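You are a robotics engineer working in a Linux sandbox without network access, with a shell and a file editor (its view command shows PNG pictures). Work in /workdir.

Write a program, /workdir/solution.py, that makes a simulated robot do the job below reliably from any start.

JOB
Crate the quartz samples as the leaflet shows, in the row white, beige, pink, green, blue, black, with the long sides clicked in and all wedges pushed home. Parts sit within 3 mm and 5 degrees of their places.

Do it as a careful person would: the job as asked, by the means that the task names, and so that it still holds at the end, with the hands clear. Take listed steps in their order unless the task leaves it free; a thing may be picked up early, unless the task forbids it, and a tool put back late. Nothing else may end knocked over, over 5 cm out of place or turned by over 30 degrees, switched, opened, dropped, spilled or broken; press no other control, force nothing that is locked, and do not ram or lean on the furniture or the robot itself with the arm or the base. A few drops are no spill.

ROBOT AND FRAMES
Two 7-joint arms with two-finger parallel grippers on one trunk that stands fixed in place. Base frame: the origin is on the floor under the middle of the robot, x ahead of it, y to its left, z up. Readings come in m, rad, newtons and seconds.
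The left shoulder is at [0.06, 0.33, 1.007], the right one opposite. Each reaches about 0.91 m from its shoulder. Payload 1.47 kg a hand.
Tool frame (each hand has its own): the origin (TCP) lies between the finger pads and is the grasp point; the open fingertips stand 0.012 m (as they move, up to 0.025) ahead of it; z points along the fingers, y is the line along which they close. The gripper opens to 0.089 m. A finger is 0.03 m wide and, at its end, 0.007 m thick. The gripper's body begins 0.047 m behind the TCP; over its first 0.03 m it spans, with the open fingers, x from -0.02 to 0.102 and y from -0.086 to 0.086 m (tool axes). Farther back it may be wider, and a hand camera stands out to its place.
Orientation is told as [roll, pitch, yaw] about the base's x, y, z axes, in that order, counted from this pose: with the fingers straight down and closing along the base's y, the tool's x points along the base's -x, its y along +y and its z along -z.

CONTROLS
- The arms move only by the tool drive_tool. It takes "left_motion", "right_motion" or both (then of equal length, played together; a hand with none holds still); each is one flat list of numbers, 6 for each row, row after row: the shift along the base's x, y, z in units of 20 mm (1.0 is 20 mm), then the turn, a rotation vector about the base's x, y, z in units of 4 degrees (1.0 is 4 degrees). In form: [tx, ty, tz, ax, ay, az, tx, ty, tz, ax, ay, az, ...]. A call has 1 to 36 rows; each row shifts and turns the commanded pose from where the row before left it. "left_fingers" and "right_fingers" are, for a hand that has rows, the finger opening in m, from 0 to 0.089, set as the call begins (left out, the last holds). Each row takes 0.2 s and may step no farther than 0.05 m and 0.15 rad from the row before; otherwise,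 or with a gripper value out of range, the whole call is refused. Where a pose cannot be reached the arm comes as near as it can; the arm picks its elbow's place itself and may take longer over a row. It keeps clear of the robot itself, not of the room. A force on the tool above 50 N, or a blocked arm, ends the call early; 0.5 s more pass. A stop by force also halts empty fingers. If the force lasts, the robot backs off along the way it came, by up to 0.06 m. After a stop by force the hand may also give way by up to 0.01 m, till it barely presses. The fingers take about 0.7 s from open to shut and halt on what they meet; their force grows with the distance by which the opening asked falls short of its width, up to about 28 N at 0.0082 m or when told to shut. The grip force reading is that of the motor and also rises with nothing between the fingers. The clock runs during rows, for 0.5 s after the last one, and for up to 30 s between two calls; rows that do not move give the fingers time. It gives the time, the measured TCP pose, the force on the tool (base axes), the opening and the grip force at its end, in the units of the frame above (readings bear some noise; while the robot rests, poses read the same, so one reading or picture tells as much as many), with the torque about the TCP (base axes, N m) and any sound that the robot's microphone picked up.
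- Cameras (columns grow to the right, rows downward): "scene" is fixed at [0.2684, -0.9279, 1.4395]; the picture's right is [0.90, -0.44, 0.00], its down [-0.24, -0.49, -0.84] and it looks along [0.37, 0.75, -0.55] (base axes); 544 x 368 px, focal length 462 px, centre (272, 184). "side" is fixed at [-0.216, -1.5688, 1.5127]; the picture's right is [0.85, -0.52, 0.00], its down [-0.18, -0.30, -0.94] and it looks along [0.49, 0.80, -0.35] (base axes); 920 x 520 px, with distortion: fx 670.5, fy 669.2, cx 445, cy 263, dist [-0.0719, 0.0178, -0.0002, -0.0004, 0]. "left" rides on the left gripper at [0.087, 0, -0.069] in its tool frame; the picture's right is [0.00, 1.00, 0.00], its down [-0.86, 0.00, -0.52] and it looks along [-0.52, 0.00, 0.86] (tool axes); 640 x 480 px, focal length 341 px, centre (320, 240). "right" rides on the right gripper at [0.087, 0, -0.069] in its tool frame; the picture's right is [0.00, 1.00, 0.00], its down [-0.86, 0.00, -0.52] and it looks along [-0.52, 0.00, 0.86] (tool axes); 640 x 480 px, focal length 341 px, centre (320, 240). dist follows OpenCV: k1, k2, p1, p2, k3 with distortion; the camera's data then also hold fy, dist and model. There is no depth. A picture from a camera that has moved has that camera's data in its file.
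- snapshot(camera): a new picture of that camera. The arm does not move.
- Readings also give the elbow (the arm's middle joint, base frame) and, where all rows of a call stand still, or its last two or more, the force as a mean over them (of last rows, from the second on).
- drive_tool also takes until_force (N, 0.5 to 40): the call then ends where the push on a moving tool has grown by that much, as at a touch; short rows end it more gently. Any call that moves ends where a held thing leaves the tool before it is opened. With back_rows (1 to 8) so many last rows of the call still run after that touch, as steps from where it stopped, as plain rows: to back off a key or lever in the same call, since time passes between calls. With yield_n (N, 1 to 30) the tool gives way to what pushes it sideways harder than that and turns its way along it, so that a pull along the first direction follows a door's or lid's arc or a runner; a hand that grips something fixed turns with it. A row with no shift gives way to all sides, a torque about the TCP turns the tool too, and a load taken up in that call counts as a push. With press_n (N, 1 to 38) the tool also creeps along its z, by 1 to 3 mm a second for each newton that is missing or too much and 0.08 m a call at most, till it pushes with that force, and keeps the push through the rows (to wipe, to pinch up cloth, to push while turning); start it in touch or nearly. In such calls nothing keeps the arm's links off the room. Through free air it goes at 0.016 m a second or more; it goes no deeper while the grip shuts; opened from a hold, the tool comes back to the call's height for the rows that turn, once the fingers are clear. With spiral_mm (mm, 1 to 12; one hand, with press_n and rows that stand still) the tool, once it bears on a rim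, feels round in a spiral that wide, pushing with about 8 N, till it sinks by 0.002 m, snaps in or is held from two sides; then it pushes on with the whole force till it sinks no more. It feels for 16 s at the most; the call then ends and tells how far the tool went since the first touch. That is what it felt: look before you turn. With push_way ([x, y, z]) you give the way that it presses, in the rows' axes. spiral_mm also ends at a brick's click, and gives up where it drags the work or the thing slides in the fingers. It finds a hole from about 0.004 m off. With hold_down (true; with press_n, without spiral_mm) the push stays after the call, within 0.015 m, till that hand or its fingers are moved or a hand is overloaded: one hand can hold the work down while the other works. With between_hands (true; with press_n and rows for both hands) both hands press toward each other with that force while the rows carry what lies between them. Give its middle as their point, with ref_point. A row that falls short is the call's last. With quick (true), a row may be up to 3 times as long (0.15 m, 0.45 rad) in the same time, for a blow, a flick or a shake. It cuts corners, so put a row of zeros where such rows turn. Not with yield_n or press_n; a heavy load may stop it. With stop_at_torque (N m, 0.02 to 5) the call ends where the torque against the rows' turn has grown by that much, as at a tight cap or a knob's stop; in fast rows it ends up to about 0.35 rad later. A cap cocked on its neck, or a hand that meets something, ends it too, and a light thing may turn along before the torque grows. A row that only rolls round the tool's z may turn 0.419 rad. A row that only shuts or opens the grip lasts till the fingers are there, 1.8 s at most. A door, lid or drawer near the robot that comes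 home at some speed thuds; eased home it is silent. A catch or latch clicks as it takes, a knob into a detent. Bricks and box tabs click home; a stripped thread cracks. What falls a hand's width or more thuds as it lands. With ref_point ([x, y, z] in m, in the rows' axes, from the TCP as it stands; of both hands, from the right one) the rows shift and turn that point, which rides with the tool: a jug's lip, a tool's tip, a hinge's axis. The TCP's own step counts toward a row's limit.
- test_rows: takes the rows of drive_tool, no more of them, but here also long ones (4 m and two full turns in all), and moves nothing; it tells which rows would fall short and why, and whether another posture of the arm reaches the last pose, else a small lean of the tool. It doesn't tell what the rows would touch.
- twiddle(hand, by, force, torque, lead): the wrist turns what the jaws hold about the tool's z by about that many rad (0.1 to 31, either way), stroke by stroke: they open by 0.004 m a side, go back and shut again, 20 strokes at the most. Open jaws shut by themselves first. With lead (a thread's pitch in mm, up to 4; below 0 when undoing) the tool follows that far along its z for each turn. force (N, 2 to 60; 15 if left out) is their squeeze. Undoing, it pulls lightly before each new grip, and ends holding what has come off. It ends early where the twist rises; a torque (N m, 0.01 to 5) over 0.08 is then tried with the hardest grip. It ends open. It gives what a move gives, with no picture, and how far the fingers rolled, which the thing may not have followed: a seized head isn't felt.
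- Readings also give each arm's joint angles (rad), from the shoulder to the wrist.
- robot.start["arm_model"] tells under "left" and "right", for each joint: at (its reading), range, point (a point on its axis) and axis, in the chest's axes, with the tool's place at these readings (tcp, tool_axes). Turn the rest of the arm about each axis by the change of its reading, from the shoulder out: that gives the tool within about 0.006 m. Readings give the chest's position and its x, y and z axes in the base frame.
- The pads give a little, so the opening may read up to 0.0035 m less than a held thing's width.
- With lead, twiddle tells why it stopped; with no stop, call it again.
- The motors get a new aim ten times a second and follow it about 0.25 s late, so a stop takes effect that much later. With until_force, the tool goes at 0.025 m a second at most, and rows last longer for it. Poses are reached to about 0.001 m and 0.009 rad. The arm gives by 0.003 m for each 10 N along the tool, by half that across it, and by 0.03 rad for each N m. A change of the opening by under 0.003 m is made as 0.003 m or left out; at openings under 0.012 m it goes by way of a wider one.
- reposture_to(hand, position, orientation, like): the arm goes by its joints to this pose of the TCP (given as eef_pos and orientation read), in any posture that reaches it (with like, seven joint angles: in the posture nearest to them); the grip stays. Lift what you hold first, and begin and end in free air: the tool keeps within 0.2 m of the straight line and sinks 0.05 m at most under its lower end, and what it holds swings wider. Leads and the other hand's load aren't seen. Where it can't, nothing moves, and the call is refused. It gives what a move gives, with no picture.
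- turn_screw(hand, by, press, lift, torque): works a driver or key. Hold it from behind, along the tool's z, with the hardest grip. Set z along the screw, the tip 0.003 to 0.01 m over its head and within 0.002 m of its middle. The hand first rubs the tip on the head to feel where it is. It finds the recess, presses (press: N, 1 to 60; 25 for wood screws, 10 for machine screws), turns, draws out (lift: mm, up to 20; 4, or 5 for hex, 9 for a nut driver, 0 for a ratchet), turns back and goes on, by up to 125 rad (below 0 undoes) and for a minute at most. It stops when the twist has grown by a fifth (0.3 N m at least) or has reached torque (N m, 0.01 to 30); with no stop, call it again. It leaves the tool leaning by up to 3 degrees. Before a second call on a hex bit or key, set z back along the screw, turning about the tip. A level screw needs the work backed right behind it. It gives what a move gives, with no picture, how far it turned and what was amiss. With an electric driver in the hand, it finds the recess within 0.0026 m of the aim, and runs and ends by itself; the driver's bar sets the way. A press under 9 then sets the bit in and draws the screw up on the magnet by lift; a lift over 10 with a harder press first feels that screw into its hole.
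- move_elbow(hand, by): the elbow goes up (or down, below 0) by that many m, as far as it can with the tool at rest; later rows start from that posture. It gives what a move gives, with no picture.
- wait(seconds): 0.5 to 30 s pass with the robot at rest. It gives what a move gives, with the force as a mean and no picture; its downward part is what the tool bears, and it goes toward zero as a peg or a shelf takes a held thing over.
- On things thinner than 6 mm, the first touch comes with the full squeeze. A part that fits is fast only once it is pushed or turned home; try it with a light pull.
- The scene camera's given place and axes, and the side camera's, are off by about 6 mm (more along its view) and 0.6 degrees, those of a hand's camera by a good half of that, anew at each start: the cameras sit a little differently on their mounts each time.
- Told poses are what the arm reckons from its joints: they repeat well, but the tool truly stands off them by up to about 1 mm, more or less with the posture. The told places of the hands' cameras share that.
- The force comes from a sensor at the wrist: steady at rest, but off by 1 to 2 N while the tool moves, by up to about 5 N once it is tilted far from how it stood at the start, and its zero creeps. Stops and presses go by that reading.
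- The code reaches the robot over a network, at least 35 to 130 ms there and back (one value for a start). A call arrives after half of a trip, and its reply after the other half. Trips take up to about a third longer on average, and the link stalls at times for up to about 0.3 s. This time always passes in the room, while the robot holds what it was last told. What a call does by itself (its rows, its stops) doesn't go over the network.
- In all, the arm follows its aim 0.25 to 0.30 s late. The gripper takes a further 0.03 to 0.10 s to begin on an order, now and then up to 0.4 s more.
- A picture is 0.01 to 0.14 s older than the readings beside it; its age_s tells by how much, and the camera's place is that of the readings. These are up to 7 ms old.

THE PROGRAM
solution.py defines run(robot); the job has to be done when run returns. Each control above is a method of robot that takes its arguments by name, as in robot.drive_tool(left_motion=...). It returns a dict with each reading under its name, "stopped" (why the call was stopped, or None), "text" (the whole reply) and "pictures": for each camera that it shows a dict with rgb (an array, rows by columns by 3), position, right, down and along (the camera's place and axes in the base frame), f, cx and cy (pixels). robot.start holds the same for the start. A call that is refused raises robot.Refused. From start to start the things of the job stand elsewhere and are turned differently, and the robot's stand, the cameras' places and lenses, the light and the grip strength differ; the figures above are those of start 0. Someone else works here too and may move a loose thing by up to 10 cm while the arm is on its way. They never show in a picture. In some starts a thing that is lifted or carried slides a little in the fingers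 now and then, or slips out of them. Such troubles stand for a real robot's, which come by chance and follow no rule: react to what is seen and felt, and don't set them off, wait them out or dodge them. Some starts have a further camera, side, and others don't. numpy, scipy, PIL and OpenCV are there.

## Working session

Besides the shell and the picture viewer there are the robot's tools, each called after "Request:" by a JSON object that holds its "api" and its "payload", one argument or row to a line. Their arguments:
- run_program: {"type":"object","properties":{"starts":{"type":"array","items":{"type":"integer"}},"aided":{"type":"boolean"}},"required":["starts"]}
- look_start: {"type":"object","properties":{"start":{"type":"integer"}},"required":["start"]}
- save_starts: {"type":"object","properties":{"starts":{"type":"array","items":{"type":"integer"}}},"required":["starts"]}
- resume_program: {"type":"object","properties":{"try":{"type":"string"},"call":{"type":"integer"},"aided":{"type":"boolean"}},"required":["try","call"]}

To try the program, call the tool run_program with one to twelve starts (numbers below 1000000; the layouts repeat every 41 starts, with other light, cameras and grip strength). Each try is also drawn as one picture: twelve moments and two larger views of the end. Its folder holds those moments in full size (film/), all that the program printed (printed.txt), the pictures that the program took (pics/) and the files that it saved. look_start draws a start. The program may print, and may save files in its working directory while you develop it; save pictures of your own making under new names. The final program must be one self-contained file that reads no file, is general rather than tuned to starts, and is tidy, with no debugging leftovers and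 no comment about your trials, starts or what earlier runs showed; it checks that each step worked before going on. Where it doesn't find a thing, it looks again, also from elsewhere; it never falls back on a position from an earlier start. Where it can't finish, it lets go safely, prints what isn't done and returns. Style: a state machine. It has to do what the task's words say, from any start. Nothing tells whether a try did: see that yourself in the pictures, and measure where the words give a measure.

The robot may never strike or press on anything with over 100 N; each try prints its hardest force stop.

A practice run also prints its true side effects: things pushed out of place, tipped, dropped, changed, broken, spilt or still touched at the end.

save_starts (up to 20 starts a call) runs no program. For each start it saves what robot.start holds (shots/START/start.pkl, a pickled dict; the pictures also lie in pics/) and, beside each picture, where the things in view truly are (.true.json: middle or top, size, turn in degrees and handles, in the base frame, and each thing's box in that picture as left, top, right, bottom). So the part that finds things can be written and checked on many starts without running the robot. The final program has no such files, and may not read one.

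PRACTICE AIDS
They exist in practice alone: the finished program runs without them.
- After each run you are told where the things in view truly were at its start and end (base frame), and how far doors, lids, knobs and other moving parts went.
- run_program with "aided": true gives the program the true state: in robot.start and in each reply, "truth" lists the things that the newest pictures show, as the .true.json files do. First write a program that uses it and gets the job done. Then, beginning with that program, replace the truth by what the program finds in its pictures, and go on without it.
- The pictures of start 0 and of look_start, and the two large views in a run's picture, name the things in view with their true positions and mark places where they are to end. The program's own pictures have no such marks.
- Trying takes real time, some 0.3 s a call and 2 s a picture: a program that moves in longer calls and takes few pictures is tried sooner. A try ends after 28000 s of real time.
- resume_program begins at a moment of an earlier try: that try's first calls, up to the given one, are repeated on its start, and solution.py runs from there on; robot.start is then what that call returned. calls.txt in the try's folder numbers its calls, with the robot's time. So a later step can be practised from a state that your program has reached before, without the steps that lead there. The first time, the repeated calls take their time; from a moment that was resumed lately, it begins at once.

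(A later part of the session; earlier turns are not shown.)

```bash
cd /workdir; cat src/b_model.py; cat tools/raw.py; cat tools/build.sh
```

```text
# --------------------------------------------------------------------------
# The kit.  A part's x runs along it, y through its thickness, z up from its foot.
# --------------------------------------------------------------------------

class Shape:
    """Points along a part's edges and on its faces, for vision, and boxes that fill it."""

    def __init__(self, edges, spans):
        rows = []
        for start, end, normals in edges:
            count = max(2, round(1.3 * np.sqrt(np.linalg.norm(end - start))))
            for share in (np.arange(count) + 0.8) / (count + 0.6):
                rows.append([(start + share * (end - start)) * MM, unit(end - start), *normals])
        rows = np.array(rows)
        self.points, self.tangents, self.normals = rows[:, 0], rows[:, 1], rows[:, 2:]
        self.boxes = Boxes.of(spans)
        self.low = (self.boxes.centres - self.boxes.halves).min(0)
        self.high = (self.boxes.centres + self.boxes.halves).max(0)
        self.middle = (self.low + self.high) / 2
        self.corners = np.array(list(itertools.product(*zip(self.low, self.high))))
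        spots = np.array([np.roll((side, u, v), axis) for axis in range(3) for side in (-1, 1)
                          for u in (-0.55, 0, 0.55) for v in (-0.55, 0, 0.55)])
        self.skin = (self.boxes.centres[:, None] + spots * self.boxes.halves[:, None]).reshape(-1, 3)


class Assembly(Shape):
    """Several shapes, each at its pose, as one."""

    def __init__(self, members):
        self.points = np.concatenate([apply(pose, shape.points) for shape, pose in members])
        self.tangents = np.concatenate([shape.tangents @ pose[:3, :3].T for shape, pose in members])
        self.normals = np.concatenate([shape.normals @ pose[:3, :3].T for shape, pose in members])
        self.boxes = Boxes.joined(shape.boxes.at(pose) for shape, pose in members)
        self.middle = self.points.mean(0)


def prism(loop, low, high, axes="xzy", hole=False):
    """Edges of an outline drawn in the first two axes and raised along the third."""
    loop = np.array(loop, float)
    area = np.sum(loop[:, 0] * np.roll(loop[:, 1], -1) - loop[:, 1] * np.roll(loop[:, 0], -1))
    if (area < 0) != hole:
        loop = loop[::-1]
    basis = np.eye(3)[["xyz".index(name) for name in axes]]
    corners = loop @ basis[:2]
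    runs = np.roll(loop, -1, 0) - loop
    walls = unit(np.c_[runs[:, 1], -runs[:, 0]]) @ basis[:2]
    edges = []
    for k, corner in enumerate(corners):
        after = corners[(k + 1) % len(corners)]
        if np.linalg.norm(after - corner) > 4:
            edges.append((corner + low * basis[2], after + low * basis[2], (walls[k], -basis[2])))
            edges.append((corner + high * basis[2], after + high * basis[2], (walls[k], basis[2])))
        if high - low > 4:
            edges.append((corner + low * basis[2], corner + high * basis[2], (walls[k], walls[k - 1])))
    return edges


def oblong(u, v, width, height):
    return [(u + a * width / 2, v + b * height / 2) for a, b in ((-1, -1), (1, -1), (1, 1), (-1, 1))]


def mirrored(half):
    return half + [(-u, v) for u, v in reversed(half)]


def notch(middle, width, floor, mouth, bevel):
    """A bevelled cut in an outline, in order of falling x."""
    right, left, brim = middle + width / 2, middle - width / 2, mouth + np.sign(floor - mouth) * bevel
    return [(right + bevel, mouth), (right, brim), (right, floor), (left, floor), (left, brim), (left - bevel, mouth)]


def block(x0, x1, y0, y1, z0, z1):
    return prism([(x0, y0), (x1, y0), (x1, y1), (x0, y1)], z0, z1, "xyz")


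def plate(spans, half=4.5):
    """Boxes for both halves of a plate, from x0, x1, z0, z1 of one half."""
    return [(side * x0, side * x1, -half, half, z0, z1) for x0, x1, z0, z1 in spans
            for side in ((1,) if x0 == -x1 else (1, -1))]


def comb_shape():
    half = [(25, 0), (25, 11), (98, 11), (98, 41)]
    for middle in (82.5, 49.5, 16.5):
        half += notch(middle, 13.2, 19, 41, 1.5)
    spans = [(-25, 25, 0, 11), (-98, 98, 11, 19), (-9.9, 9.9, 19, 41), (23.1, 42.9, 19, 41),
             (56.1, 75.9, 19, 41), (89.1, 98, 19, 41)]
    return Shape(prism(mirrored(half), -4.5, 4.5), plate(spans))


def side_shape():
    half = [(45, 0), (45, 11), (125, 11), (125, 115), *notch(104.5, 10, 63, 115, 2),
            (73, 115), (73, 142), (69, 146), (41, 146), (37, 142), (37, 115)]
    edges = prism(mirrored(half), -4.5, 4.5)
    for x in (-55, 55):
        edges += prism(oblong(x, 128.8, 14.8, 11.6), -4.5, 4.5, hole=True)
    spans = [(-45, 45, 0, 11), (-125, 125, 11, 63), (-99.5, 99.5, 63, 115), (109.5, 125, 63, 115),
             (37, 73, 115, 123), (37, 47.6, 123, 134.6), (62.4, 73, 123, 134.6), (37, 73, 134.6, 146)]
    return Shape(edges, plate(spans))


def end_shape():
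    half = [*notch(53.5, 10, 52, 0, 1.5)[::-1], (74, 0), (74, 104), *notch(26, 13.2, 94, 104, 1.5)]
    spans = [(-48.5, 48.5, 0, 52), (58.5, 74, 0, 52), (-74, 74, 52, 94), (-19.4, 19.4, 94, 104), (32.6, 74, 94, 104)]
    return Shape(prism(mirrored(half), -4.5, 4.5), plate(spans))


def solid_shape(*spans):
    return Shape([edge for span in spans for edge in block(*span)], spans)


def batten_shape():
    return solid_shape((-113, 113, -6, 6, 5, 15), (-98, 98, -5, 5, 0, 5))


def lid_shape():
    handle = (-88, 88, -8.5, 8.5, 9, 27)
    edges = block(-122, 122, -82, 82, 0, 9) + block(*handle)
    for x, y in itertools.product((-55, 55), (-53.5, 53.5)):
        edges += prism(oblong(x, y, 37.6, 10.6), 0, 9, "xyz", hole=True)
    spans = [handle, (-122, 122, -48.2, 48.2, 0, 9)]
    for side in (-1, 1):
        spans.append((-122, 122, side * 58.8, side * 82, 0, 9))
        spans += [(x0, x1, side * 48.2, side * 58.8, 0, 9) for x0, x1 in ((-122, -73.8), (-36.2, 36.2), (73.8, 122))]
    return Shape(edges, spans)


def wedge_shape():
    head = (-11, 11, -9, 9, 0, 20)
    tongue = prism([(11, -6.5), (29, -6.5), (41, -4), (41, 4), (29, 6.5), (11, 6.5)], 0, 9.5, "xyz")
    for start, end, _ in tongue:
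        for corner in (start, end):
            if corner[0] > 40:
                corner[2] = min(corner[2], 6.5)
    return Shape(block(*head) + tongue, [head, (11, 29, -6.5, 6.5, 0, 9.5), (29, 41, -5, 5, 0, 7.5)])


def base_shape():
    edges = prism(oblong(0, 0, 160, 270), 0, 0, "xyz")
    for x, length in ((-53.5, 91), (-26, 51), (26, 51), (53.5, 91)):
        edges += prism(oblong(x, 0, 10, length), 0, 0, "xyz", hole=True)
    spans = [(-80, 80, -135, 135, -36, -11), (-21, 21, -135, 135, -11, 0)]
    for side in (-1, 1):
        spans += [(side * x0, side * x1, -135, 135, -11, 0) for x0, x1 in ((31, 48.5), (58.5, 80))]
        spans.append((-80, 80, side * 45.5, side * 135, -11, 0))
    return Shape([edge for edge in edges if edge[2][1][2] > 0], spans)


def leaflet_shape():
    """The leaflet as if it lay flat, from the middle of its lower edge."""
    edges = prism(oblong(148.5, 0, 297, 420), 0, 0, "xyz")
    return Shape([edge for edge in edges if edge[2][1][2] > 0], [(-12, 297, -210, 210, -6, 0)])


UPRIGHT, FLAT, UPSIDE_DOWN = (0, 0, 0), (90, 0, 0), (180, 0, 0)


@dataclass(eq=False)
class Kind:
    """What the hand needs to know about one kind of part (mm and degrees)."""
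    name: str
    shape: Shape
    thickness: float       # between the fingers
    sunk_in: float         # travel from meeting its seat to sitting in it
    hover: float           # its height over what it passes: more than it could slide in the fingers
    holds: list            # place along the part, top and floor of the fingers' hold, and its cost
    pinches: list          # blocks by which it can be taken whichever way it lies
    rests: tuple = (FLAT,)     # turns that lay it on each face that it can rest on, the likeliest first
    proud: float = 4           # how much too high it may seem, once it is down in its seat
    binds: float = 0           # height under which it has engaged both long sides, and may fit tightly
    tilt: float = 48           # of the hand about the closing line, at the most
    leans: tuple = (0,)        # by which the fingers may tip the part as they shut

    def resting_poses(self):
        return [self.grounded(frame(rotvec=np.array(turn) * DEG)) for turn in self.rests]

    def grounded(self, pose):
        """The pose's turn, with the lowest corner at height zero and the middle over the origin."""
        pose = shifted(pose, -apply(pose, self.shape.middle))
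        boxes = self.shape.boxes.at(pose)
        return shifted(pose, -(boxes.centres - boxes.extents())[:, 2].min() * UP)


def holds(top, floors, places, cost=0.0):
    return [(side * along, top, floor, cost + 0.4 * k + 0.3 * n) for k, floor in enumerate(floors)
            for n, along in enumerate(places) for side in ({1, -1} if along else {1})]


COMB = Kind("comb", comb_shape(), thickness=9, sunk_in=11, hover=23,
            holds=holds(41, (21, 25), (0,)) + holds(41, (21,), (33,), 1.5),
            pinches=plate([(-98, 98, 11, 41), (-10, 10, 0, 41), (-25, 25, 0, 11)]))
SAMPLE = Kind("sample", solid_shape((-45, 45, -6, 6, 0, 80)), thickness=12, sunk_in=22, hover=36,
              holds=holds(80, (46, 53, 60), (0, 10, 20)),
              pinches=[(-45, 45, -6, 6, 0, 80)], leans=(0, 2, -2, 3.5, -3.5))
SIDE = Kind("long side", side_shape(), thickness=9, sunk_in=11, hover=20,
            holds=holds(115, (100.5,), (0, 10)) + holds(140, (104, 112), (55,), 2),
            pinches=plate([(-125, 125, 11, 115), (37, 73, 115, 146), (109.5, 125, 63, 115)]))
END = Kind("end", end_shape(), thickness=9, sunk_in=104, hover=26, binds=49.8,
           holds=holds(104, (80, 89.5), (0,)),
           pinches=plate([(-74, 74, 0, 104), (58.5, 74, 0, 52), (-19.4, 19.4, 94, 104), (32.6, 74, 94, 104)]))
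BATTEN = Kind("batten", batten_shape(), thickness=12, sunk_in=15, hover=18,
              holds=holds(15, (2.5,), (0, 20, 32)),
              pinches=[(-113, 113, -6, 6, 0, 15)], rests=(UPRIGHT, FLAT, UPSIDE_DOWN), proud=1, tilt=32)
LID = Kind("lid", lid_shape(), thickness=17, sunk_in=31, hover=20,
           holds=holds(27, (11,), (0, 12)),
           pinches=[(-88, 88, -8.5, 8.5, 9, 27), (-122, 122, -82, 82, 0, 9)], rests=(UPRIGHT, UPSIDE_DOWN), proud=1.6)
WEDGE = Kind("wedge", wedge_shape(), thickness=18, sunk_in=30, hover=20,
             holds=[(x, 20, floor, cost + (floor > 2))
                    for x, cost in ((-7, 0), (-10, 0.5), (-13, 1.5)) for floor in (2, 8)],
             pinches=[(-11, 11, -9, 9, 0, 20), (11, 41, -6.5, 6.5, 0, 9.5), (-11, 41, -4, 4, 0, 6.5)],
             rests=(UPRIGHT, FLAT, (-90, 0, 0), UPSIDE_DOWN, (0, -90, 0)), tilt=32)
KIT = {COMB: 2, SAMPLE: 6, SIDE: 2, END: 2, LID: 1, BATTEN: 2, WEDGE: 4}

# Holds that serve to bring a part nearer: x, y, top, floor, heading of the closing line, width, cost.
FETCHING_HOLDS = {
    LID: [(x, 0, 27, 10.5, 0, 17, (x / 25) ** 2) for x in (0, -25, 25)],
    BATTEN: [(x, 0, 15, floor, 0, 12, (x / 70) ** 2 + (floor > 2))
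             for x in (0, -40, 40, -75, 75, -100, 100) for floor in (1.5, 7)],
    WEDGE: [(0, 0, 20, 1.5, 0, 18, 0), (-6, 0, 20, 1.5, 0, 18, 0.5), (-12, 0, 20, 1.5, 0, 18, 2),
            (0, 0, 20, 7.5, 0, 18, 0.5), (22, 0, 9.5, 1.5, 0, 13, 1), (32, 0, 9.5, 1.5, 0, 13, 2.5),
            (0, 0, 20, 11, 90, 22, 0.7), (15, 0, 6.5, 1.5, 90, 52, 1.5)]}

BASE = base_shape()
LEAFLET = leaflet_shape()
LEAFLET_LEAN = frame((0, 0, 13 * MM), (0, -58 * DEG, 0))

# The samples in the order of their row, each with its colour as a share of the base's.
ROW = {"white": (0.77, 0.78, 0.87), "beige": (0.64, 0.56, 0.50), "pink": (0.69, 0.54, 0.59),
       "green": (0.39, 0.46, 0.45), "blue": (0.38, 0.44, 0.58), "black": (0.34, 0.35, 0.40)}

# Where the crate's base is sought: x0, x1, y0, y1 and the height of its top, in the robot's frame; and its turns.
BASE_REGION = (0.3, 0.95, -0.4, 0.4, 0.776)
BASE_YAWS = np.arange(-20, 21, 2) * DEG

# Places are given from the middle of the base's top, x away from the robot.
BENCH_Z = -36
STAND_Z = -30
STAND_DEPTH = 22
COMB_STANDS = [spot(x, 0, STAND_Z, 90) for x in (-131, -175)]
SAMPLE_STANDS = [spot(x, -215, STAND_Z, 90) for x in range(-150, 101, 50)]
SIDE_STANDS = [spot(-25, y, STAND_Z) for y in (355, 400)]
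END_STANDS = [spot(x, 310, STAND_Z) for x in (63, -113)]
STANDS_OF = {COMB: COMB_STANDS, SAMPLE: SAMPLE_STANDS, SIDE: SIDE_STANDS, END: END_STANDS}
BENCH = Boxes.of([(-400, 600, -900, 900, BENCH_Z - 40, BENCH_Z), (400, 600, -900, 900, BENCH_Z, 600)])
UNSURVEYED = Boxes.of([(-300, 600, -900, 900, BENCH_Z, 130), (210, 600, -600, 160, 130, 250)])


def stand_boxes():
    sets = [Boxes.of([(x0, x1, y0, y1, BENCH_Z, STAND_Z) for x0, x1, y0, y1 in
                      ((-193, -113, -60, 60), (-170, 120, -242, -188), (-190, 140, 292, 418))])]
    for stands, (x0, x1), gap, height in ((COMB_STANDS, (9, 25), 5.3, 17), (SAMPLE_STANDS, (0, 27), 6.8, 20),
                                          (SIDE_STANDS, (23, 39), 5.3, 21), (END_STANDS, (34, 50), 5.3, 21)):
        posts = Boxes.of([(a * x0, a * x1, b * gap, b * (gap + 8), 0, height) for a in (-1, 1) for b in (-1, 1)])
        sets += [posts.at(stand) for stand in stands]
    return Boxes.joined(sets)


STANDS = stand_boxes()


# --------------------------------------------------------------------------
# The hand and the arm
# --------------------------------------------------------------------------

HAND_DOWN = np.diag([-1.0, 1.0, -1.0])
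WIDE_OPEN = 0.089
EASY_POSTURE = np.array([-25, 5, 0, 95, 0, 90, 0]) * DEG
WRIST_BEHIND, WRIST_ASIDE = 0.247, 0.076
FULL_STRETCH, FULL_ROLL, FULL_LEAN = 0.636, 152 * DEG, 66 * DEG
CAMERA_IN_TOOL = frame((0.0866, 0, -0.0695), (0, -31.14 * DEG, 0)) @ frame(rotvec=(0, 0, np.pi / 2))

# The forearm's angle to the line from shoulder to wrist, by that line's length.
FOREARM_DIP = (0.3, 0.45, 0.6, 0.7), np.array([71, 61, 47, 28]) * DEG


def tip_ahead(width):
    """How far the fingertips stand ahead of the TCP at an opening."""
    return np.interp(width, (0, 0.02, 0.035, 0.05, 0.07, 0.089), (0.0242, 0.0245, 0.0238, 0.0222, 0.018, 0.012))


def finger_boxes(width):
    w, tip = width / MM / 2, tip_ahead(width) / MM
    spans = [(-15, 15, w, w + 7, tip - 41, tip - 3), (-12, 12, w, w + 7, tip - 3, tip),
             (-8, 8, w + 7, w + 13, tip - 41, tip - 7), (-15, 15, w + 2, w + 19, -48, tip - 38),
             (-9, 9, w + 19, w + 33, -60, tip - 50), (-9, 9, w + 33, min(w + 49, 86), -68, tip - 60)]
    return Boxes.of([(x0, x1, s * y0, s * y1, z0, z1) for x0, x1, y0, y1, z0, z1 in spans for s in (-1, 1)])


HAND_BODY = Boxes.of([(-23, 33, -52, 52, -85, -46), (-37, 37, -52, 52, -150, -85), (-56, -25, -17, 17, -118, -79),
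                      (-40, 40, -52, 52, -285, -150)])
HAND_CAMERA = Boxes.of([(71, 111, -14, 14, -98, -60), (33, 75, -6, 6, -126, -86)])


@functools.lru_cache(64)
def hand_boxes(width):
    return Boxes.joined([finger_boxes(width), HAND_BODY, HAND_CAMERA])


import sys,glob,cv2,numpy as np
run=sys.argv[1]; ims=[]
for n in sys.argv[2:]:
    f=glob.glob(f'/workdir/runs/{run}/pics/{int(n):03d}_*.png')[0]
    im=cv2.imread(f); cv2.putText(im,f.split('/')[-1],(10,30),0,1,(0,0,255),2); ims.append(im)
c=3 if len(ims)>4 else 2
while len(ims)%c: ims.append(ims[0]*0)
im=np.vstack([np.hstack(ims[i:i+c]) for i in range(0,len(ims),c)])
if c==3: im=cv2.resize(im,None,fx=0.75,fy=0.75,interpolation=cv2.INTER_AREA)
cv2.imwrite('/workdir/view/a.png',im)
#!/bin/bash
# usage: build.sh [tail [run call]]
cd /workdir
if [ -z "$1" ]; then python3 tools/final.py
else cat src/[a-x]_*.py src/y_dev.py src/$1.py > solution.py; fi
if [ -n "$2" ]; then python3 - $2 $3 >> solution.py <<'PY'
import pickle,sys,zlib,base64
st=pickle.load(open(f'/workdir/runs/{sys.argv[1]}/states.pkl','rb')); n=int(sys.argv[2])
print("STATE='"+base64.b64encode(zlib.compress(pickle.dumps((n,*st[n])))).decode()+"'")
print('resume at',n,st[n][0],file=sys.stderr)
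PY
fi
if [ -n "$4" ]; then echo "FIRST=\"$4\"" >> solution.py; fi
python3 -c "import ast;ast.parse(open('/workdir/solution.py').read())"; wc -l solution.py
```

```bash
cd /workdir; sed -n 305,365p src/h_job.py; grep -n "def leaflet_steps" -A32 src/*.py; head -c 1500 runs/046_start470/calls.txt; ls runs/046_start470/pics | wc -l
```

```text
            if fit.share > earlier.share - 0.12:    # else it has been moved since
                pictures += from_above
                fit = self.refit(part, pictures, slack_of(part, 4, 4))
        if part.sunk and not part.astray and fit.share < 0.6:
            fit = fit_along(part.kind.shape, part.pose, pictures, self.scene.solids(part), slack_of(part, 3, 3))
        will_do = fit.share > 0.4 and (part.sought or part.astray)
        if will_do or fit.is_sure(0.45 if part.sunk or part.kind is LID else 0.6):
            moved, part.pose = np.linalg.norm(step_between(part.pose, fit.pose)[0]), fit.pose
            if moved > 0.02 and not part.astray:
                raise Trouble(f"the {part.kind.name} has been moved")
        elif arm.partner.held:
            self.check_hold(arm.partner)
        elif not (part.astray and fit.count < 12):
            self.lose(part)
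            raise Trouble(f"the {part.kind.name} isn't seen where it was")
        part.sought = False
        return self.grip if plan.grip.width else self.shove

    def close_in(self):
        """Bring the fingers gently to their place at the part."""
        plan = self.plan
        arm, start = plan.arm, shifted(plan.pick, plan.run_up)
        plan.part.misses += 1
        arm.follow([start, shifted(plan.pick, 0.04 * unit(plan.run_up))], pace=0.015)
        if not arm.follow([plan.pick], pace=0.005, until_force=4):
            arm.nudge(MM * unit(plan.run_up))
        if not arm.is_at(plan.pick, 4.5 * MM):
            self.back_off(f"the fingers met something on their way to the {plan.part.kind.name}")

    def back_off(self, why):
        """Leave a part that could not be taken; it may have moved."""
        plan = self.plan
        plan.arm.held = None
        plan.arm.rest(3, fingers=plan.opening)
        plan.arm.follow([shifted(plan.pick, plan.run_up)], pace=0.01)
        self.last_seen = None if plan.arm.partner.held else plan.part.middle
        raise Trouble(why)

    def grip(self):
        """Take the part, from where it rests or from the other hand."""
        plan = self.plan
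        arm, part, giver = plan.arm, plan.part, plan.arm.partner
        self.close_in()
        arm.rest(3, fingers=0)
        if not -4 * MM < arm.width - plan.grip.width < max(2 * MM, plan.grip.span - plan.grip.width):
            self.back_off(f"the fingers didn't shut on the {part.kind.name}")
        miss, taken = offset_from(plan.pick, arm.pose), arm.pose
        arm.held, arm.held_width, arm.snapped = part, arm.width, False
        arm.grasp = plan.grip.pose @ frame(miss[:3] * (1, 0, 1), miss[3:] * (0, 1, 0))
        if giver.held:
            self.let_go(giver, giver.width + 0.012)
            part.pose = arm.held_pose()
            self.park(giver)
        elif not arm.follow([shifted(taken, shift) for shift in lift_of(part, plan.grip)], pace=0.005, until_force=20):
            self.check_hold(arm)
            arm.follow([taken], pace=0.005, until_force=30)
            self.back_off(f"the {part.kind.name} doesn't come free")
        part.sunk, part.misses = 0, 0
        return self.carry

    def move_crate(self, pose):
src/e_scene.py:58:def leaflet_steps():
src/e_scene.py-59-    """The seats, in the leaflet's order."""
src/e_scene.py-60-    return ([Seat(COMB, spot(x, 0, -11, 90)) for x in (26, -26)]
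src/e_scene.py-61-            + [Seat(SAMPLE, spot(0, 82.5 - 33 * k, 8), colour) for k, colour in enumerate(ROW)]
src/e_scene.py-62-            + [Seat(SIDE, spot(x, 0, -11, 90)) for x in (53.5, -53.5)]
src/e_scene.py-63-            + [Seat(END, spot(0, y, 0)) for y in (-104.5, 104.5)]
src/e_scene.py-64-            + [Seat(BATTEN, spot(x, 0, 89, 90)) for x in (26, -26)]
src/e_scene.py-65-            + [Seat(LID, spot(0, 0, 104, 90))]
src/e_scene.py-66-            + [Seat(WEDGE, spot(x, y, 113, yaw)) for x, yaw in ((69.5, 180), (-69.5, 0)) for y in (-55, 55)])
src/e_scene.py-67-
src/e_scene.py-68-
src/e_scene.py-69-@dataclass
src/e_scene.py-70-class Scene:
src/e_scene.py-71-    station: np.ndarray    # where the base stood at first; the stands are fixed round it
src/e_scene.py-72-    crate: np.ndarray      # where it stands now
src/e_scene.py-73-    parts: list
src/e_scene.py-74-    leaflet: np.ndarray = None
src/e_scene.py-75-    surveyed: bool = False
src/e_scene.py-76-
src/e_scene.py-77-    def at(self, x, y, z):
src/e_scene.py-78-        return apply(self.station, np.array([x, y, z]) * MM)
src/e_scene.py-79-
src/e_scene.py-80-    @property
src/e_scene.py-81-    def bench(self):
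src/e_scene.py-82-        return self.at(0, 0, BENCH_Z)[2]
src/e_scene.py-83-
src/e_scene.py-84-    def region(self, x, y, half_depth, half_width):
src/e_scene.py-85-        x, y, _ = self.at(x, y, 0)
src/e_scene.py-86-        return max(x - half_depth, self.at(-290, 0, 0)[0]), x + half_depth, y - half_width, y + half_width
src/e_scene.py-87-
src/e_scene.py-88-    def things(self, *without):
src/e_scene.py-89-        """What stands on the bench."""
src/e_scene.py-90-        sets = [STANDS.at(self.station), BASE.boxes.at(self.crate)]
1 4.6 s reposture_to
2 8.5 s reposture_to
3 15.3 s drive_tool
4 15.4 s snapshot
5 19.2 s drive_tool
6 19.2 s snapshot
7 23.4 s drive_tool
8 23.5 s snapshot
9 26.5 s drive_tool
10 26.6 s snapshot
11 30.4 s drive_tool
12 30.4 s snapshot
13 35.9 s drive_tool
14 36.0 s snapshot
15 38.4 s drive_tool
16 38.5 s snapshot
17 41.3 s drive_tool
18 41.4 s snapshot
19 43.8 s drive_tool
20 43.9 s snapshot
21 46.1 s drive_tool
22 53.0 s drive_tool
23 53.0 s snapshot
24 56.8 s drive_tool
25 56.9 s snapshot
26 61.1 s drive_tool
27 61.1 s snapshot
28 64.2 s drive_tool
29 64.2 s snapshot
30 68.0 s drive_tool
31 68.1 s snapshot
32 73.7 s drive_tool
33 73.7 s snapshot
34 76.2 s drive_tool
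35 76.2 s snapshot
36 79.1 s drive_tool
37 79.1 s snapshot
38 102.1 s drive_tool
39 103.0 s move_elbow
40 109.9 s drive_tool
41 109.9 s snapshot
42 111.1 s drive_tool
43 113.5 s drive_tool
44 115.1 s drive_tool
45 116.7 s drive_tool
46 123.6 s drive_tool
47 125.9 s drive_tool
48 127.3 s drive_tool
49 129.1 s drive_tool
50 129.1 s snapshot
51 156.0 s move_elbow
52 159.7 s drive_tool
53 162.1 s reposture_to
54 163.0 s move_elbow
55 166.8 s drive_tool
56 166.8 s snapshot
57 168.1 s drive_tool
58 170.4 s drive_tool
59 172.0 s drive_tool
60 173.8 s drive_tool
61 180.9 s drive_tool
62 183.1 s drive_tool
63 184.9 s drive_tool
64 186.9 s drive_tool
65 186.9 s snapshot
66 199.3 s drive_tool
67 200.5 s drive_tool
68 200.6 s snapshot
69 201.8 s drive_tool
70 204.0 s drive_tool
71 205.3 s drive_tool
72 207.9 s drive_tool
73220
```

```bash
cd /workdir; cat src/c_vision.py | head -330
```

```text
# --------------------------------------------------------------------------
# Vision
# --------------------------------------------------------------------------

WIDE_SPANS = (14, 9, 5, 3, 2, 1.5)     # pixels within which edges are sought, round by round, after a rough guess


class Picture:
    """One picture, with the camera's told pose and its arm's correction to it."""

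    def __init__(self, data, arm, blinds):
        self.rgb = np.asarray(data["rgb"])
        self.height, self.width = self.rgb.shape[:2]
        self.told = np.eye(4)
        self.told[:3, :3] = Rotation.from_matrix(np.c_[data["right"], data["down"], data["along"]]).as_matrix()
        self.told[:3, 3] = data["position"]
        self.focal = data["f"]
        self.centre = np.array([data["cx"], data["cy"]]) - 0.5
        self.arm, self.blinds = arm, blinds
        self.smooth = cv2.GaussianBlur(self.rgb.astype(np.float32), (0, 0), 0.8)
        self.smooth /= np.percentile(self.smooth[::4, ::4].mean(2), 85)

    def red(self):
        red, green, blue = self.smooth.transpose(2, 0, 1)
        return red - green - np.maximum(green - blue, 0) > 0.26 * red + 0.02

    def paper(self):
        return (self.smooth[..., 2] > 0.78 * self.smooth[..., 0]) & (self.smooth[..., 2] > 0.5)

    def lines(self):
        """End points of the straight edges in brightness and in hue."""
        red, green, blue = np.log(self.smooth + 0.08).transpose(2, 0, 1)
        layers = [np.clip(layer, 0, 255).astype(np.uint8) for layer in (110 * green + 205, 200 * (red - blue) + 80)]
        found = [cv2.createLineSegmentDetector().detect(layer)[0] for layer in layers]
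        lines = np.concatenate([np.zeros((0, 1, 4))] + [some for some in found if some is not None]).reshape(-1, 2, 2)
        return lines[np.linalg.norm(lines[:, 1] - lines[:, 0], axis=1) > 14]

    def line_map(self):
        """For each pixel the direction of the straight edge through it; zero where there is none."""
        directions = np.zeros((self.height, self.width, 2), np.float32)
        for start, end in sorted(self.lines, key=lambda line: np.linalg.norm(line[1] - line[0])):
            sixteenths = np.round([16 * start, 16 * end]).astype(int).tolist()
            cv2.line(directions, *sixteenths, unit(end - start).tolist(), 2, shift=4)
        return directions

    @property
    def pose(self):
        return shifted(self.told @ self.arm.mount, self.arm.bias)

    @property
    def eye(self):
        return self.pose[:3, 3]

    def project(self, points, pose=None):
        """Pixels and depths of points in the base frame."""
        local = apply(inverse(self.pose if pose is None else pose), points)
        return local[..., :2] / np.maximum(local[..., 2:], 1e-3) * self.focal + self.centre, local[..., 2]

    def contains(self, points, border=3):
        pixels, depth = self.project(points)
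        last = np.array([self.width, self.height]) - 1
        return (depth > 0.02) & np.all((pixels >= border) & (pixels <= last - border), -1)

    def shows(self, points, obstacles):
        """Which points are in the frame and hidden neither by the obstacles nor by the robot."""
        seen = self.contains(points)
        seen[seen] = ~Boxes.joined([obstacles, self.blinds]).hide(self.eye, points[seen])
        return seen

    def rays(self, pixels):
        local = np.concatenate([(pixels - self.centre) / self.focal, np.ones_like(pixels[..., :1])], -1)
        return local @ self.pose[:3, :3].T

    def on_level(self, pixels, height):
        """Where the rays through pixels meet a level plane."""
        rays = self.rays(np.atleast_2d(pixels))
        return self.eye + rays * (height - self.eye[2]) / np.minimum(rays[:, 2:], -1e-3)

    def sample(self, pixels):
        """Colours at a two-dimensional array of pixels."""
        return cv2.remap(self.smooth, np.float32(pixels), None, cv2.INTER_LINEAR, borderMode=cv2.BORDER_REPLICATE)

    def values(self, layer, points, obstacles):
        """What one of the picture's layers holds at those of the points that it shows."""
        columns, rows = np.round(self.project(points[self.shows(points, obstacles)])[0]).astype(int).T
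        return getattr(self, layer)[rows, columns]


def visible_edges(picture, shape, pose, obstacles):
    """Indices of the shape's edge points that a picture should show."""
    points = apply(pose, shape.points)
    to_eye = unit(apply(inverse(pose), picture.eye) - shape.points)
    facing = np.einsum("nkj,nj->nk", shape.normals, to_eye).max(1) > 0.02
    across = np.abs((to_eye * shape.tangents).sum(1)) < 0.97
    index = np.nonzero(facing & across)[0]
    solid = Boxes.joined([obstacles, shape.boxes.grown(-0.25 * MM).at(pose)])
    return index[picture.shows(points[index], solid)]


def edge_lines(picture, shape, pose, index):
    """Pixels of edge points, and unit normals of their edges in the picture."""
    pixels = picture.project(apply(pose, shape.points[index]))[0]
    along = unit(picture.project(apply(pose, shape.points[index] + MM * shape.tangents[index]))[0] - pixels)
    return pixels, np.c_[-along[:, 1], along[:, 0]]


def edge_strengths(picture, pixels, normals, span):
    """Strength of the edges that run the right way, every half pixel across each line."""
    offsets = np.arange(-span - 1.5, span + 1.51, 0.5)
    grid = pixels[:, None] + offsets[:, None] * normals[:, None]
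    along = np.c_[normals[:, 1], -normals[:, 0]][:, None]
    before, middle, after = (picture.sample(grid + k * along) for k in (-1.0, 0.0, 1.0))
    profile = (before + middle + after) / 3
    across = np.linalg.norm(profile[:, 4:] - profile[:, :-4], axis=2)
    slant = np.linalg.norm(after - before, axis=2)[:, 2:-2]
    return offsets[2:-2], np.maximum(across - slant, 0)


def nearest_edges(picture, pixels, normals, span, faint=0.035):
    """For each line the offset of the likeliest edge across it, and its strength (0: none)."""
    offsets, strength = edge_strengths(picture, pixels, normals, span)
    left, middle, right = strength[:, :-2], strength[:, 1:-1], strength[:, 2:]
    peaks = (middle >= left) & (middle > right) & (middle > faint)
    appeal = peaks * np.sqrt(np.minimum(middle, 0.4)) * np.exp(-(offsets[1:-1] / span) ** 2)
    rows, best = np.arange(len(pixels)), appeal.argmax(1)
    left, middle, right = left[rows, best], middle[rows, best], right[rows, best]
    finer = 0.25 * (left - right) / np.minimum(left - 2 * middle + right, -1e-6)
    return offsets[1:-1][best] + finer, middle * peaks[rows, best]


@dataclass
class Fit:
    pose: np.ndarray
    share: float           # of the visible edge points, the share that lie on an edge
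    count: int             # edge points that should be visible
    doubt: np.ndarray      # standard deviations of the six freedoms

    def is_sure(self, share=0.45):
        """Whether enough edges match, and some of them fix the shape along its length."""
        return self.share > share and self.doubt[0] < 1.2 * MM


def fit_edges(shape, guess, pictures, obstacles, slack, spans=(6, 4, 2.5, 1.5, 1.5), pivot=None):
    """Move a shape till its edges lie on those of the pictures.

    slack gives how far (mm) and by how much (degrees) it may be off the guess, in the
    axes of a pivot (by default the shape's middle); a zero fixes that freedom.
    """
    pivot = frame(shape.middle) if pivot is None else pivot
    slack = np.maximum(np.array(slack, float) * np.repeat([MM, DEG], 3), 1e-7)
    pose, share, count, matrix = guess, 0.0, 0, np.diag(slack ** -2)
    for turn, span in enumerate(spans):
        if turn in (0, 2):
            indices = [visible_edges(picture, shape, pose, obstacles) for picture in pictures]
        rows, misses, strengths = [], [], []
        for picture, index in zip(pictures, indices):
            if not len(index):
                continue
            pixels, normals = edge_lines(picture, shape, pose, index)
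            miss, strength = nearest_edges(picture, pixels, normals, span)
            to_camera = inverse(picture.pose) @ pose
            local = apply(to_camera, shape.points[index])
            pull = np.c_[normals, -(normals * local[:, :2]).sum(1) / local[:, 2]] * picture.focal / local[:, 2:]
            pull = pull @ to_camera[:3, :3]
            rows.append(np.c_[pull @ pivot[:3, :3], np.cross(shape.points[index] - pivot[:3, 3], pull) @ pivot[:3, :3]])
            misses.append(miss)
            strengths.append(strength)
        if not rows:
            return Fit(guess, 0.0, 0, slack)
        rows, misses, strengths = np.concatenate(rows), np.concatenate(misses), np.concatenate(strengths)
        drift, step = offset_from(guess @ pivot, pose @ pivot), np.zeros(6)
        for _ in range(5):
            weights = np.minimum(strengths / 0.15, 1) / (1 + ((misses - rows @ step) / (0.35 * span)) ** 2) ** 2
            matrix = (rows.T * weights) @ rows + np.diag(slack ** -2)
            step = np.linalg.solve(matrix, (rows.T * weights) @ misses - drift / slack ** 2)
        pose = pose @ pivot @ frame(step[:3], step[3:]) @ inverse(pivot)
        share = np.mean(np.minimum(strengths / 0.08, 1) * np.exp(-((misses - rows @ step) / 1.0) ** 2))
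        count = len(misses)
    return Fit(pose, float(share), count, np.sqrt(np.diag(np.linalg.inv(matrix))))


def fit_along(shape, guess, pictures, obstacles, slack):
    """Fit a shape that may have slid some way along its length, or may lean in its slot."""
    reach, leans = (104, (0,)) if shape is BATTEN.shape else (48, (0, -4, 4))
    guesses = [guess @ spot(along, 0, 0) @ turned_about(10 * MM * UP, (lean * DEG, 0, 0))
               for along, lean in itertools.product(range(-reach, reach + 1, 4), leans)]
    return max((fit_edges(shape, guess, pictures, obstacles, slack) for guess in guesses), key=lambda fit: fit.share)


def fit_in_hand(kind, pose, grasp, pictures, obstacles):
    """Two fits of a held part: as it was gripped, and as it may have slid down or turned between the fingers."""
    kept = fit_edges(kind.shape, pose, pictures, obstacles, (0.4, 0.3, 0.3, 0.1, 0.1, 0.2), (3, 2, 1.5, 1.5), grasp)
    closing = (pose @ grasp)[:3, 1]
    down = closing * closing[2] - UP

    def worth(fit):
        return fit.share * min(fit.count / (0.8 * kept.count + 1), 1)

    def best(rolls, slack):
        slips = itertools.product(np.arange(0, kind.hover, 3.5), (0, -3, 3, -7, 7, -12, 12), rolls)
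        guesses = [shifted(pose @ grasp @ frame(rotvec=(roll * DEG, turn * DEG, 0)) @ inverse(grasp), drop * MM * down)
                   for drop, turn, roll in slips]
        return max((fit_edges(kind.shape, guess, pictures, obstacles, slack, (8, 5, 3, 2, 1.5, 1.5), grasp)
                    for guess in guesses), key=worth)

    slid = best((0,), (2.5, 0.4, 2.5, 0.1, 3, 0.2))
    if len(pictures) > 1 and slid.share < 0.42:
        rolled = best((0, -5, 5, -11, 11), (2.5, 2, 2.5, 3, 3, 3))
        slid = rolled if worth(rolled) > worth(slid) + 0.05 else slid
    print("   fit hand", len(pictures), round(kept.share, 2), kept.count, "slid", round(slid.share, 2), slid.count, np.round(offset_from(pose @ grasp, slid.pose @ grasp) / np.repeat([MM, DEG], 3), 1), "ACROSS" * (len(pictures) > 1))  # DEV
    return kept, slid


def calibrate(arm, pictures, station):
    """Find how an arm's camera sits on its mount, and the base, from pictures of the base."""
    prior = np.repeat([4 * MM, 0.4 * DEG], 3)
    mount = offset_from(np.eye(4), arm.mount)
    for _ in range(2):
        seen = []
        for picture in pictures:
            fits = [fit_edges(BASE, station @ spot(x, y, 0), [picture], NOTHING, (10, 10, 5, 1, 1, 2), WIDE_SPANS)
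                    for x, y in itertools.product((0, -6, 6, -12, 12), (0, -9, 9))]
            fit = max(fits, key=lambda fit: fit.share)
            if fit.share < 0.55:
                continue
            index = visible_edges(picture, BASE, fit.pose, NOTHING)
            pixels, normals = edge_lines(picture, BASE, fit.pose, index)
            miss, strength = nearest_edges(picture, pixels, normals, 1.5)
            good = strength > 0.06
            seen.append((picture, BASE.points[index][good], (pixels + miss[:, None] * normals)[good], normals[good]))
        if len(seen) < 3:
            return None

        def misses(values, start=station, seen=seen):
            base, camera = start @ frame(values[:3], (0, 0, values[3])), frame(values[4:7], values[7:])
            errors = [((picture.project(apply(base, points), picture.told @ camera)[0] - found) * normals).sum(1)
                      for picture, points, found, normals in seen]
            return np.concatenate(errors + [values[4:] / prior])

        values = least_squares(misses, np.r_[np.zeros(4), mount], loss="soft_l1", f_scale=0.5, x_scale=MM).x
        station, mount = station @ frame(values[:3], (0, 0, values[3])), values[4:]
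        arm.mount = frame(mount[:3], mount[3:])
    return station


def skin_values(pictures, layer, shape, pose, obstacles):
    """A layer's values on the visible faces of a shape."""
    solid = Boxes.joined([obstacles.grown(MM), shape.boxes.at(pose)])
    points = apply(pose, shape.skin)
    return np.concatenate([picture.values(layer, points, solid) for picture in pictures])


def edge_map(pictures, plane, obstacles):
    """Strength and doubled direction of the edges that the pictures agree on in a level plane."""
    total, views = np.zeros((3,) + plane.shape[:2], np.float32), np.zeros(plane.shape[:2], np.float32)
    coarse = plane[::3, ::3]
    for picture in pictures:
        seen = picture.shows(coarse.reshape(-1, 3), obstacles).reshape(coarse.shape[:2]).astype(np.uint8)
        if not seen.any():
            continue
        seen = cv2.resize(cv2.erode(seen, np.ones((2, 2))), views.shape[::-1], interpolation=cv2.INTER_NEAREST)
        view = cv2.GaussianBlur(picture.sample(picture.project(plane)[0]), (0, 0), 0.8)
        dx, dy = cv2.Sobel(view, -1, 1, 0) / 8, cv2.Sobel(view, -1, 0, 1) / 8
        tensor = np.array([dx * dx + dy * dy, dx * dx - dy * dy, 2 * dx * dy]).sum(3)
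        total += tensor / (tensor[0] + 0.0006) * seen
        views += seen
    return total[1:] / np.maximum(views, 1)


def top_face(shape, rest):
    """Points and directions along the outline of a resting shape's main top face, and its height."""
    points, normals = apply(rest, shape.points), shape.normals @ rest[:3, :3].T
    upward = normals[..., 2].max(1) > 0.99
    levels, counts = np.unique(points[upward, 2].round(4), return_counts=True)
    level = levels[counts >= 0.8 * counts.max()].max()
    on_top = upward & (np.abs(points[:, 2] - level) < 1e-4)
    return points[on_top, :2], shape.tangents[on_top] @ rest[:3, :3].T, level


def outline_matches(shape, rest, pictures, region, obstacles, yaws, count, plane=None, cell=0.002):
    """Poses at which the outline of a shape's top face best matches the pictures.

    rest is the shape's pose on a level floor; region is x0, x1, y0, y1 and that floor's height.
    With a plane, the region is in its frame, and the top face lies in it.
    """
    points, tangents, level = top_face(shape, rest)
    x0, x1, y0, y1, floor = region
    plane = frame((floor + level) * UP) if plane is None else plane
    xs, ys = np.meshgrid(np.arange(x0, x1, cell), np.arange(y0, y1, cell))
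    pad = int(np.linalg.norm(points, axis=1).max() / cell) + 2
    edges = edge_map(pictures, apply(plane, np.dstack([xs, ys, np.zeros(xs.shape)])), obstacles)
    edges = np.pad(edges, ((0, 0), (pad, pad), (pad, pad)))
    best, best_yaw = np.zeros(xs.shape, np.float32), np.zeros(xs.shape)
    for yaw in yaws:
        score = np.zeros(xs.shape, np.float32)
        cells = np.round(points @ frame(rotvec=(0, 0, yaw))[:2, :2].T / cell).astype(int) + pad
        for (i, j), angle in zip(cells, 2 * (np.arctan2(tangents[:, 1], tangents[:, 0]) + yaw)):
            window = edges[:, j:j + xs.shape[0], i:i + xs.shape[1]]
            score -= math.cos(angle) * window[0] + math.sin(angle) * window[1]
        best_yaw[score > best] = yaw
        best = np.maximum(best, score)
    found = []
    for _ in range(count):
        j, i = np.unravel_index(best.argmax(), best.shape)
        found.append(plane @ frame((xs[j, i], ys[j, i], -level), (0, 0, best_yaw[j, i])) @ rest)
        best[np.hypot(xs - xs[j, i], ys - ys[j, i]) < 0.02] = 0
    return found


def lines_in_space(pictures, room, known):
    """End points and weights of the straight edges in a room that several pictures show and no known thing has."""
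    found = [np.zeros((0, 2, 3))]
    for first, second in itertools.combinations(pictures, 2):
        rays, across = first.rays(first.lines), second.rays(second.lines)
        normals = unit(np.cross(across[:, 0], across[:, 1]))
        i, j = np.nonzero(np.abs(unit(np.cross(rays[:, 0], rays[:, 1])) @ normals.T) < 0.98)
        depths = (normals[j] @ (second.eye - first.eye))[:, None] / ((rays[i] * normals[j, None]).sum(2) + 1e-12)
        ends = first.eye + depths[..., None] * rays[i]
        inside = (depths > 0.05).all(1) & room.contain(ends.mean(1))
        ends, lines = ends[inside], second.lines[j[inside]]
        start, stop = second.project(ends)[0].transpose(1, 0, 2)
        run = (stop - start)[:, None]
        shares = np.clip(((lines - start[:, None]) * run).sum(2) / ((run ** 2).sum(2) + 1e-9), 0, 1)
        ends = ends[:, :1] + shares[..., None] * (ends[:, 1:] - ends[:, :1])
        found.append(ends[np.linalg.norm(ends[:, 1] - ends[:, 0], axis=1) > 14 * MM])
    ends = np.concatenate(found)
```

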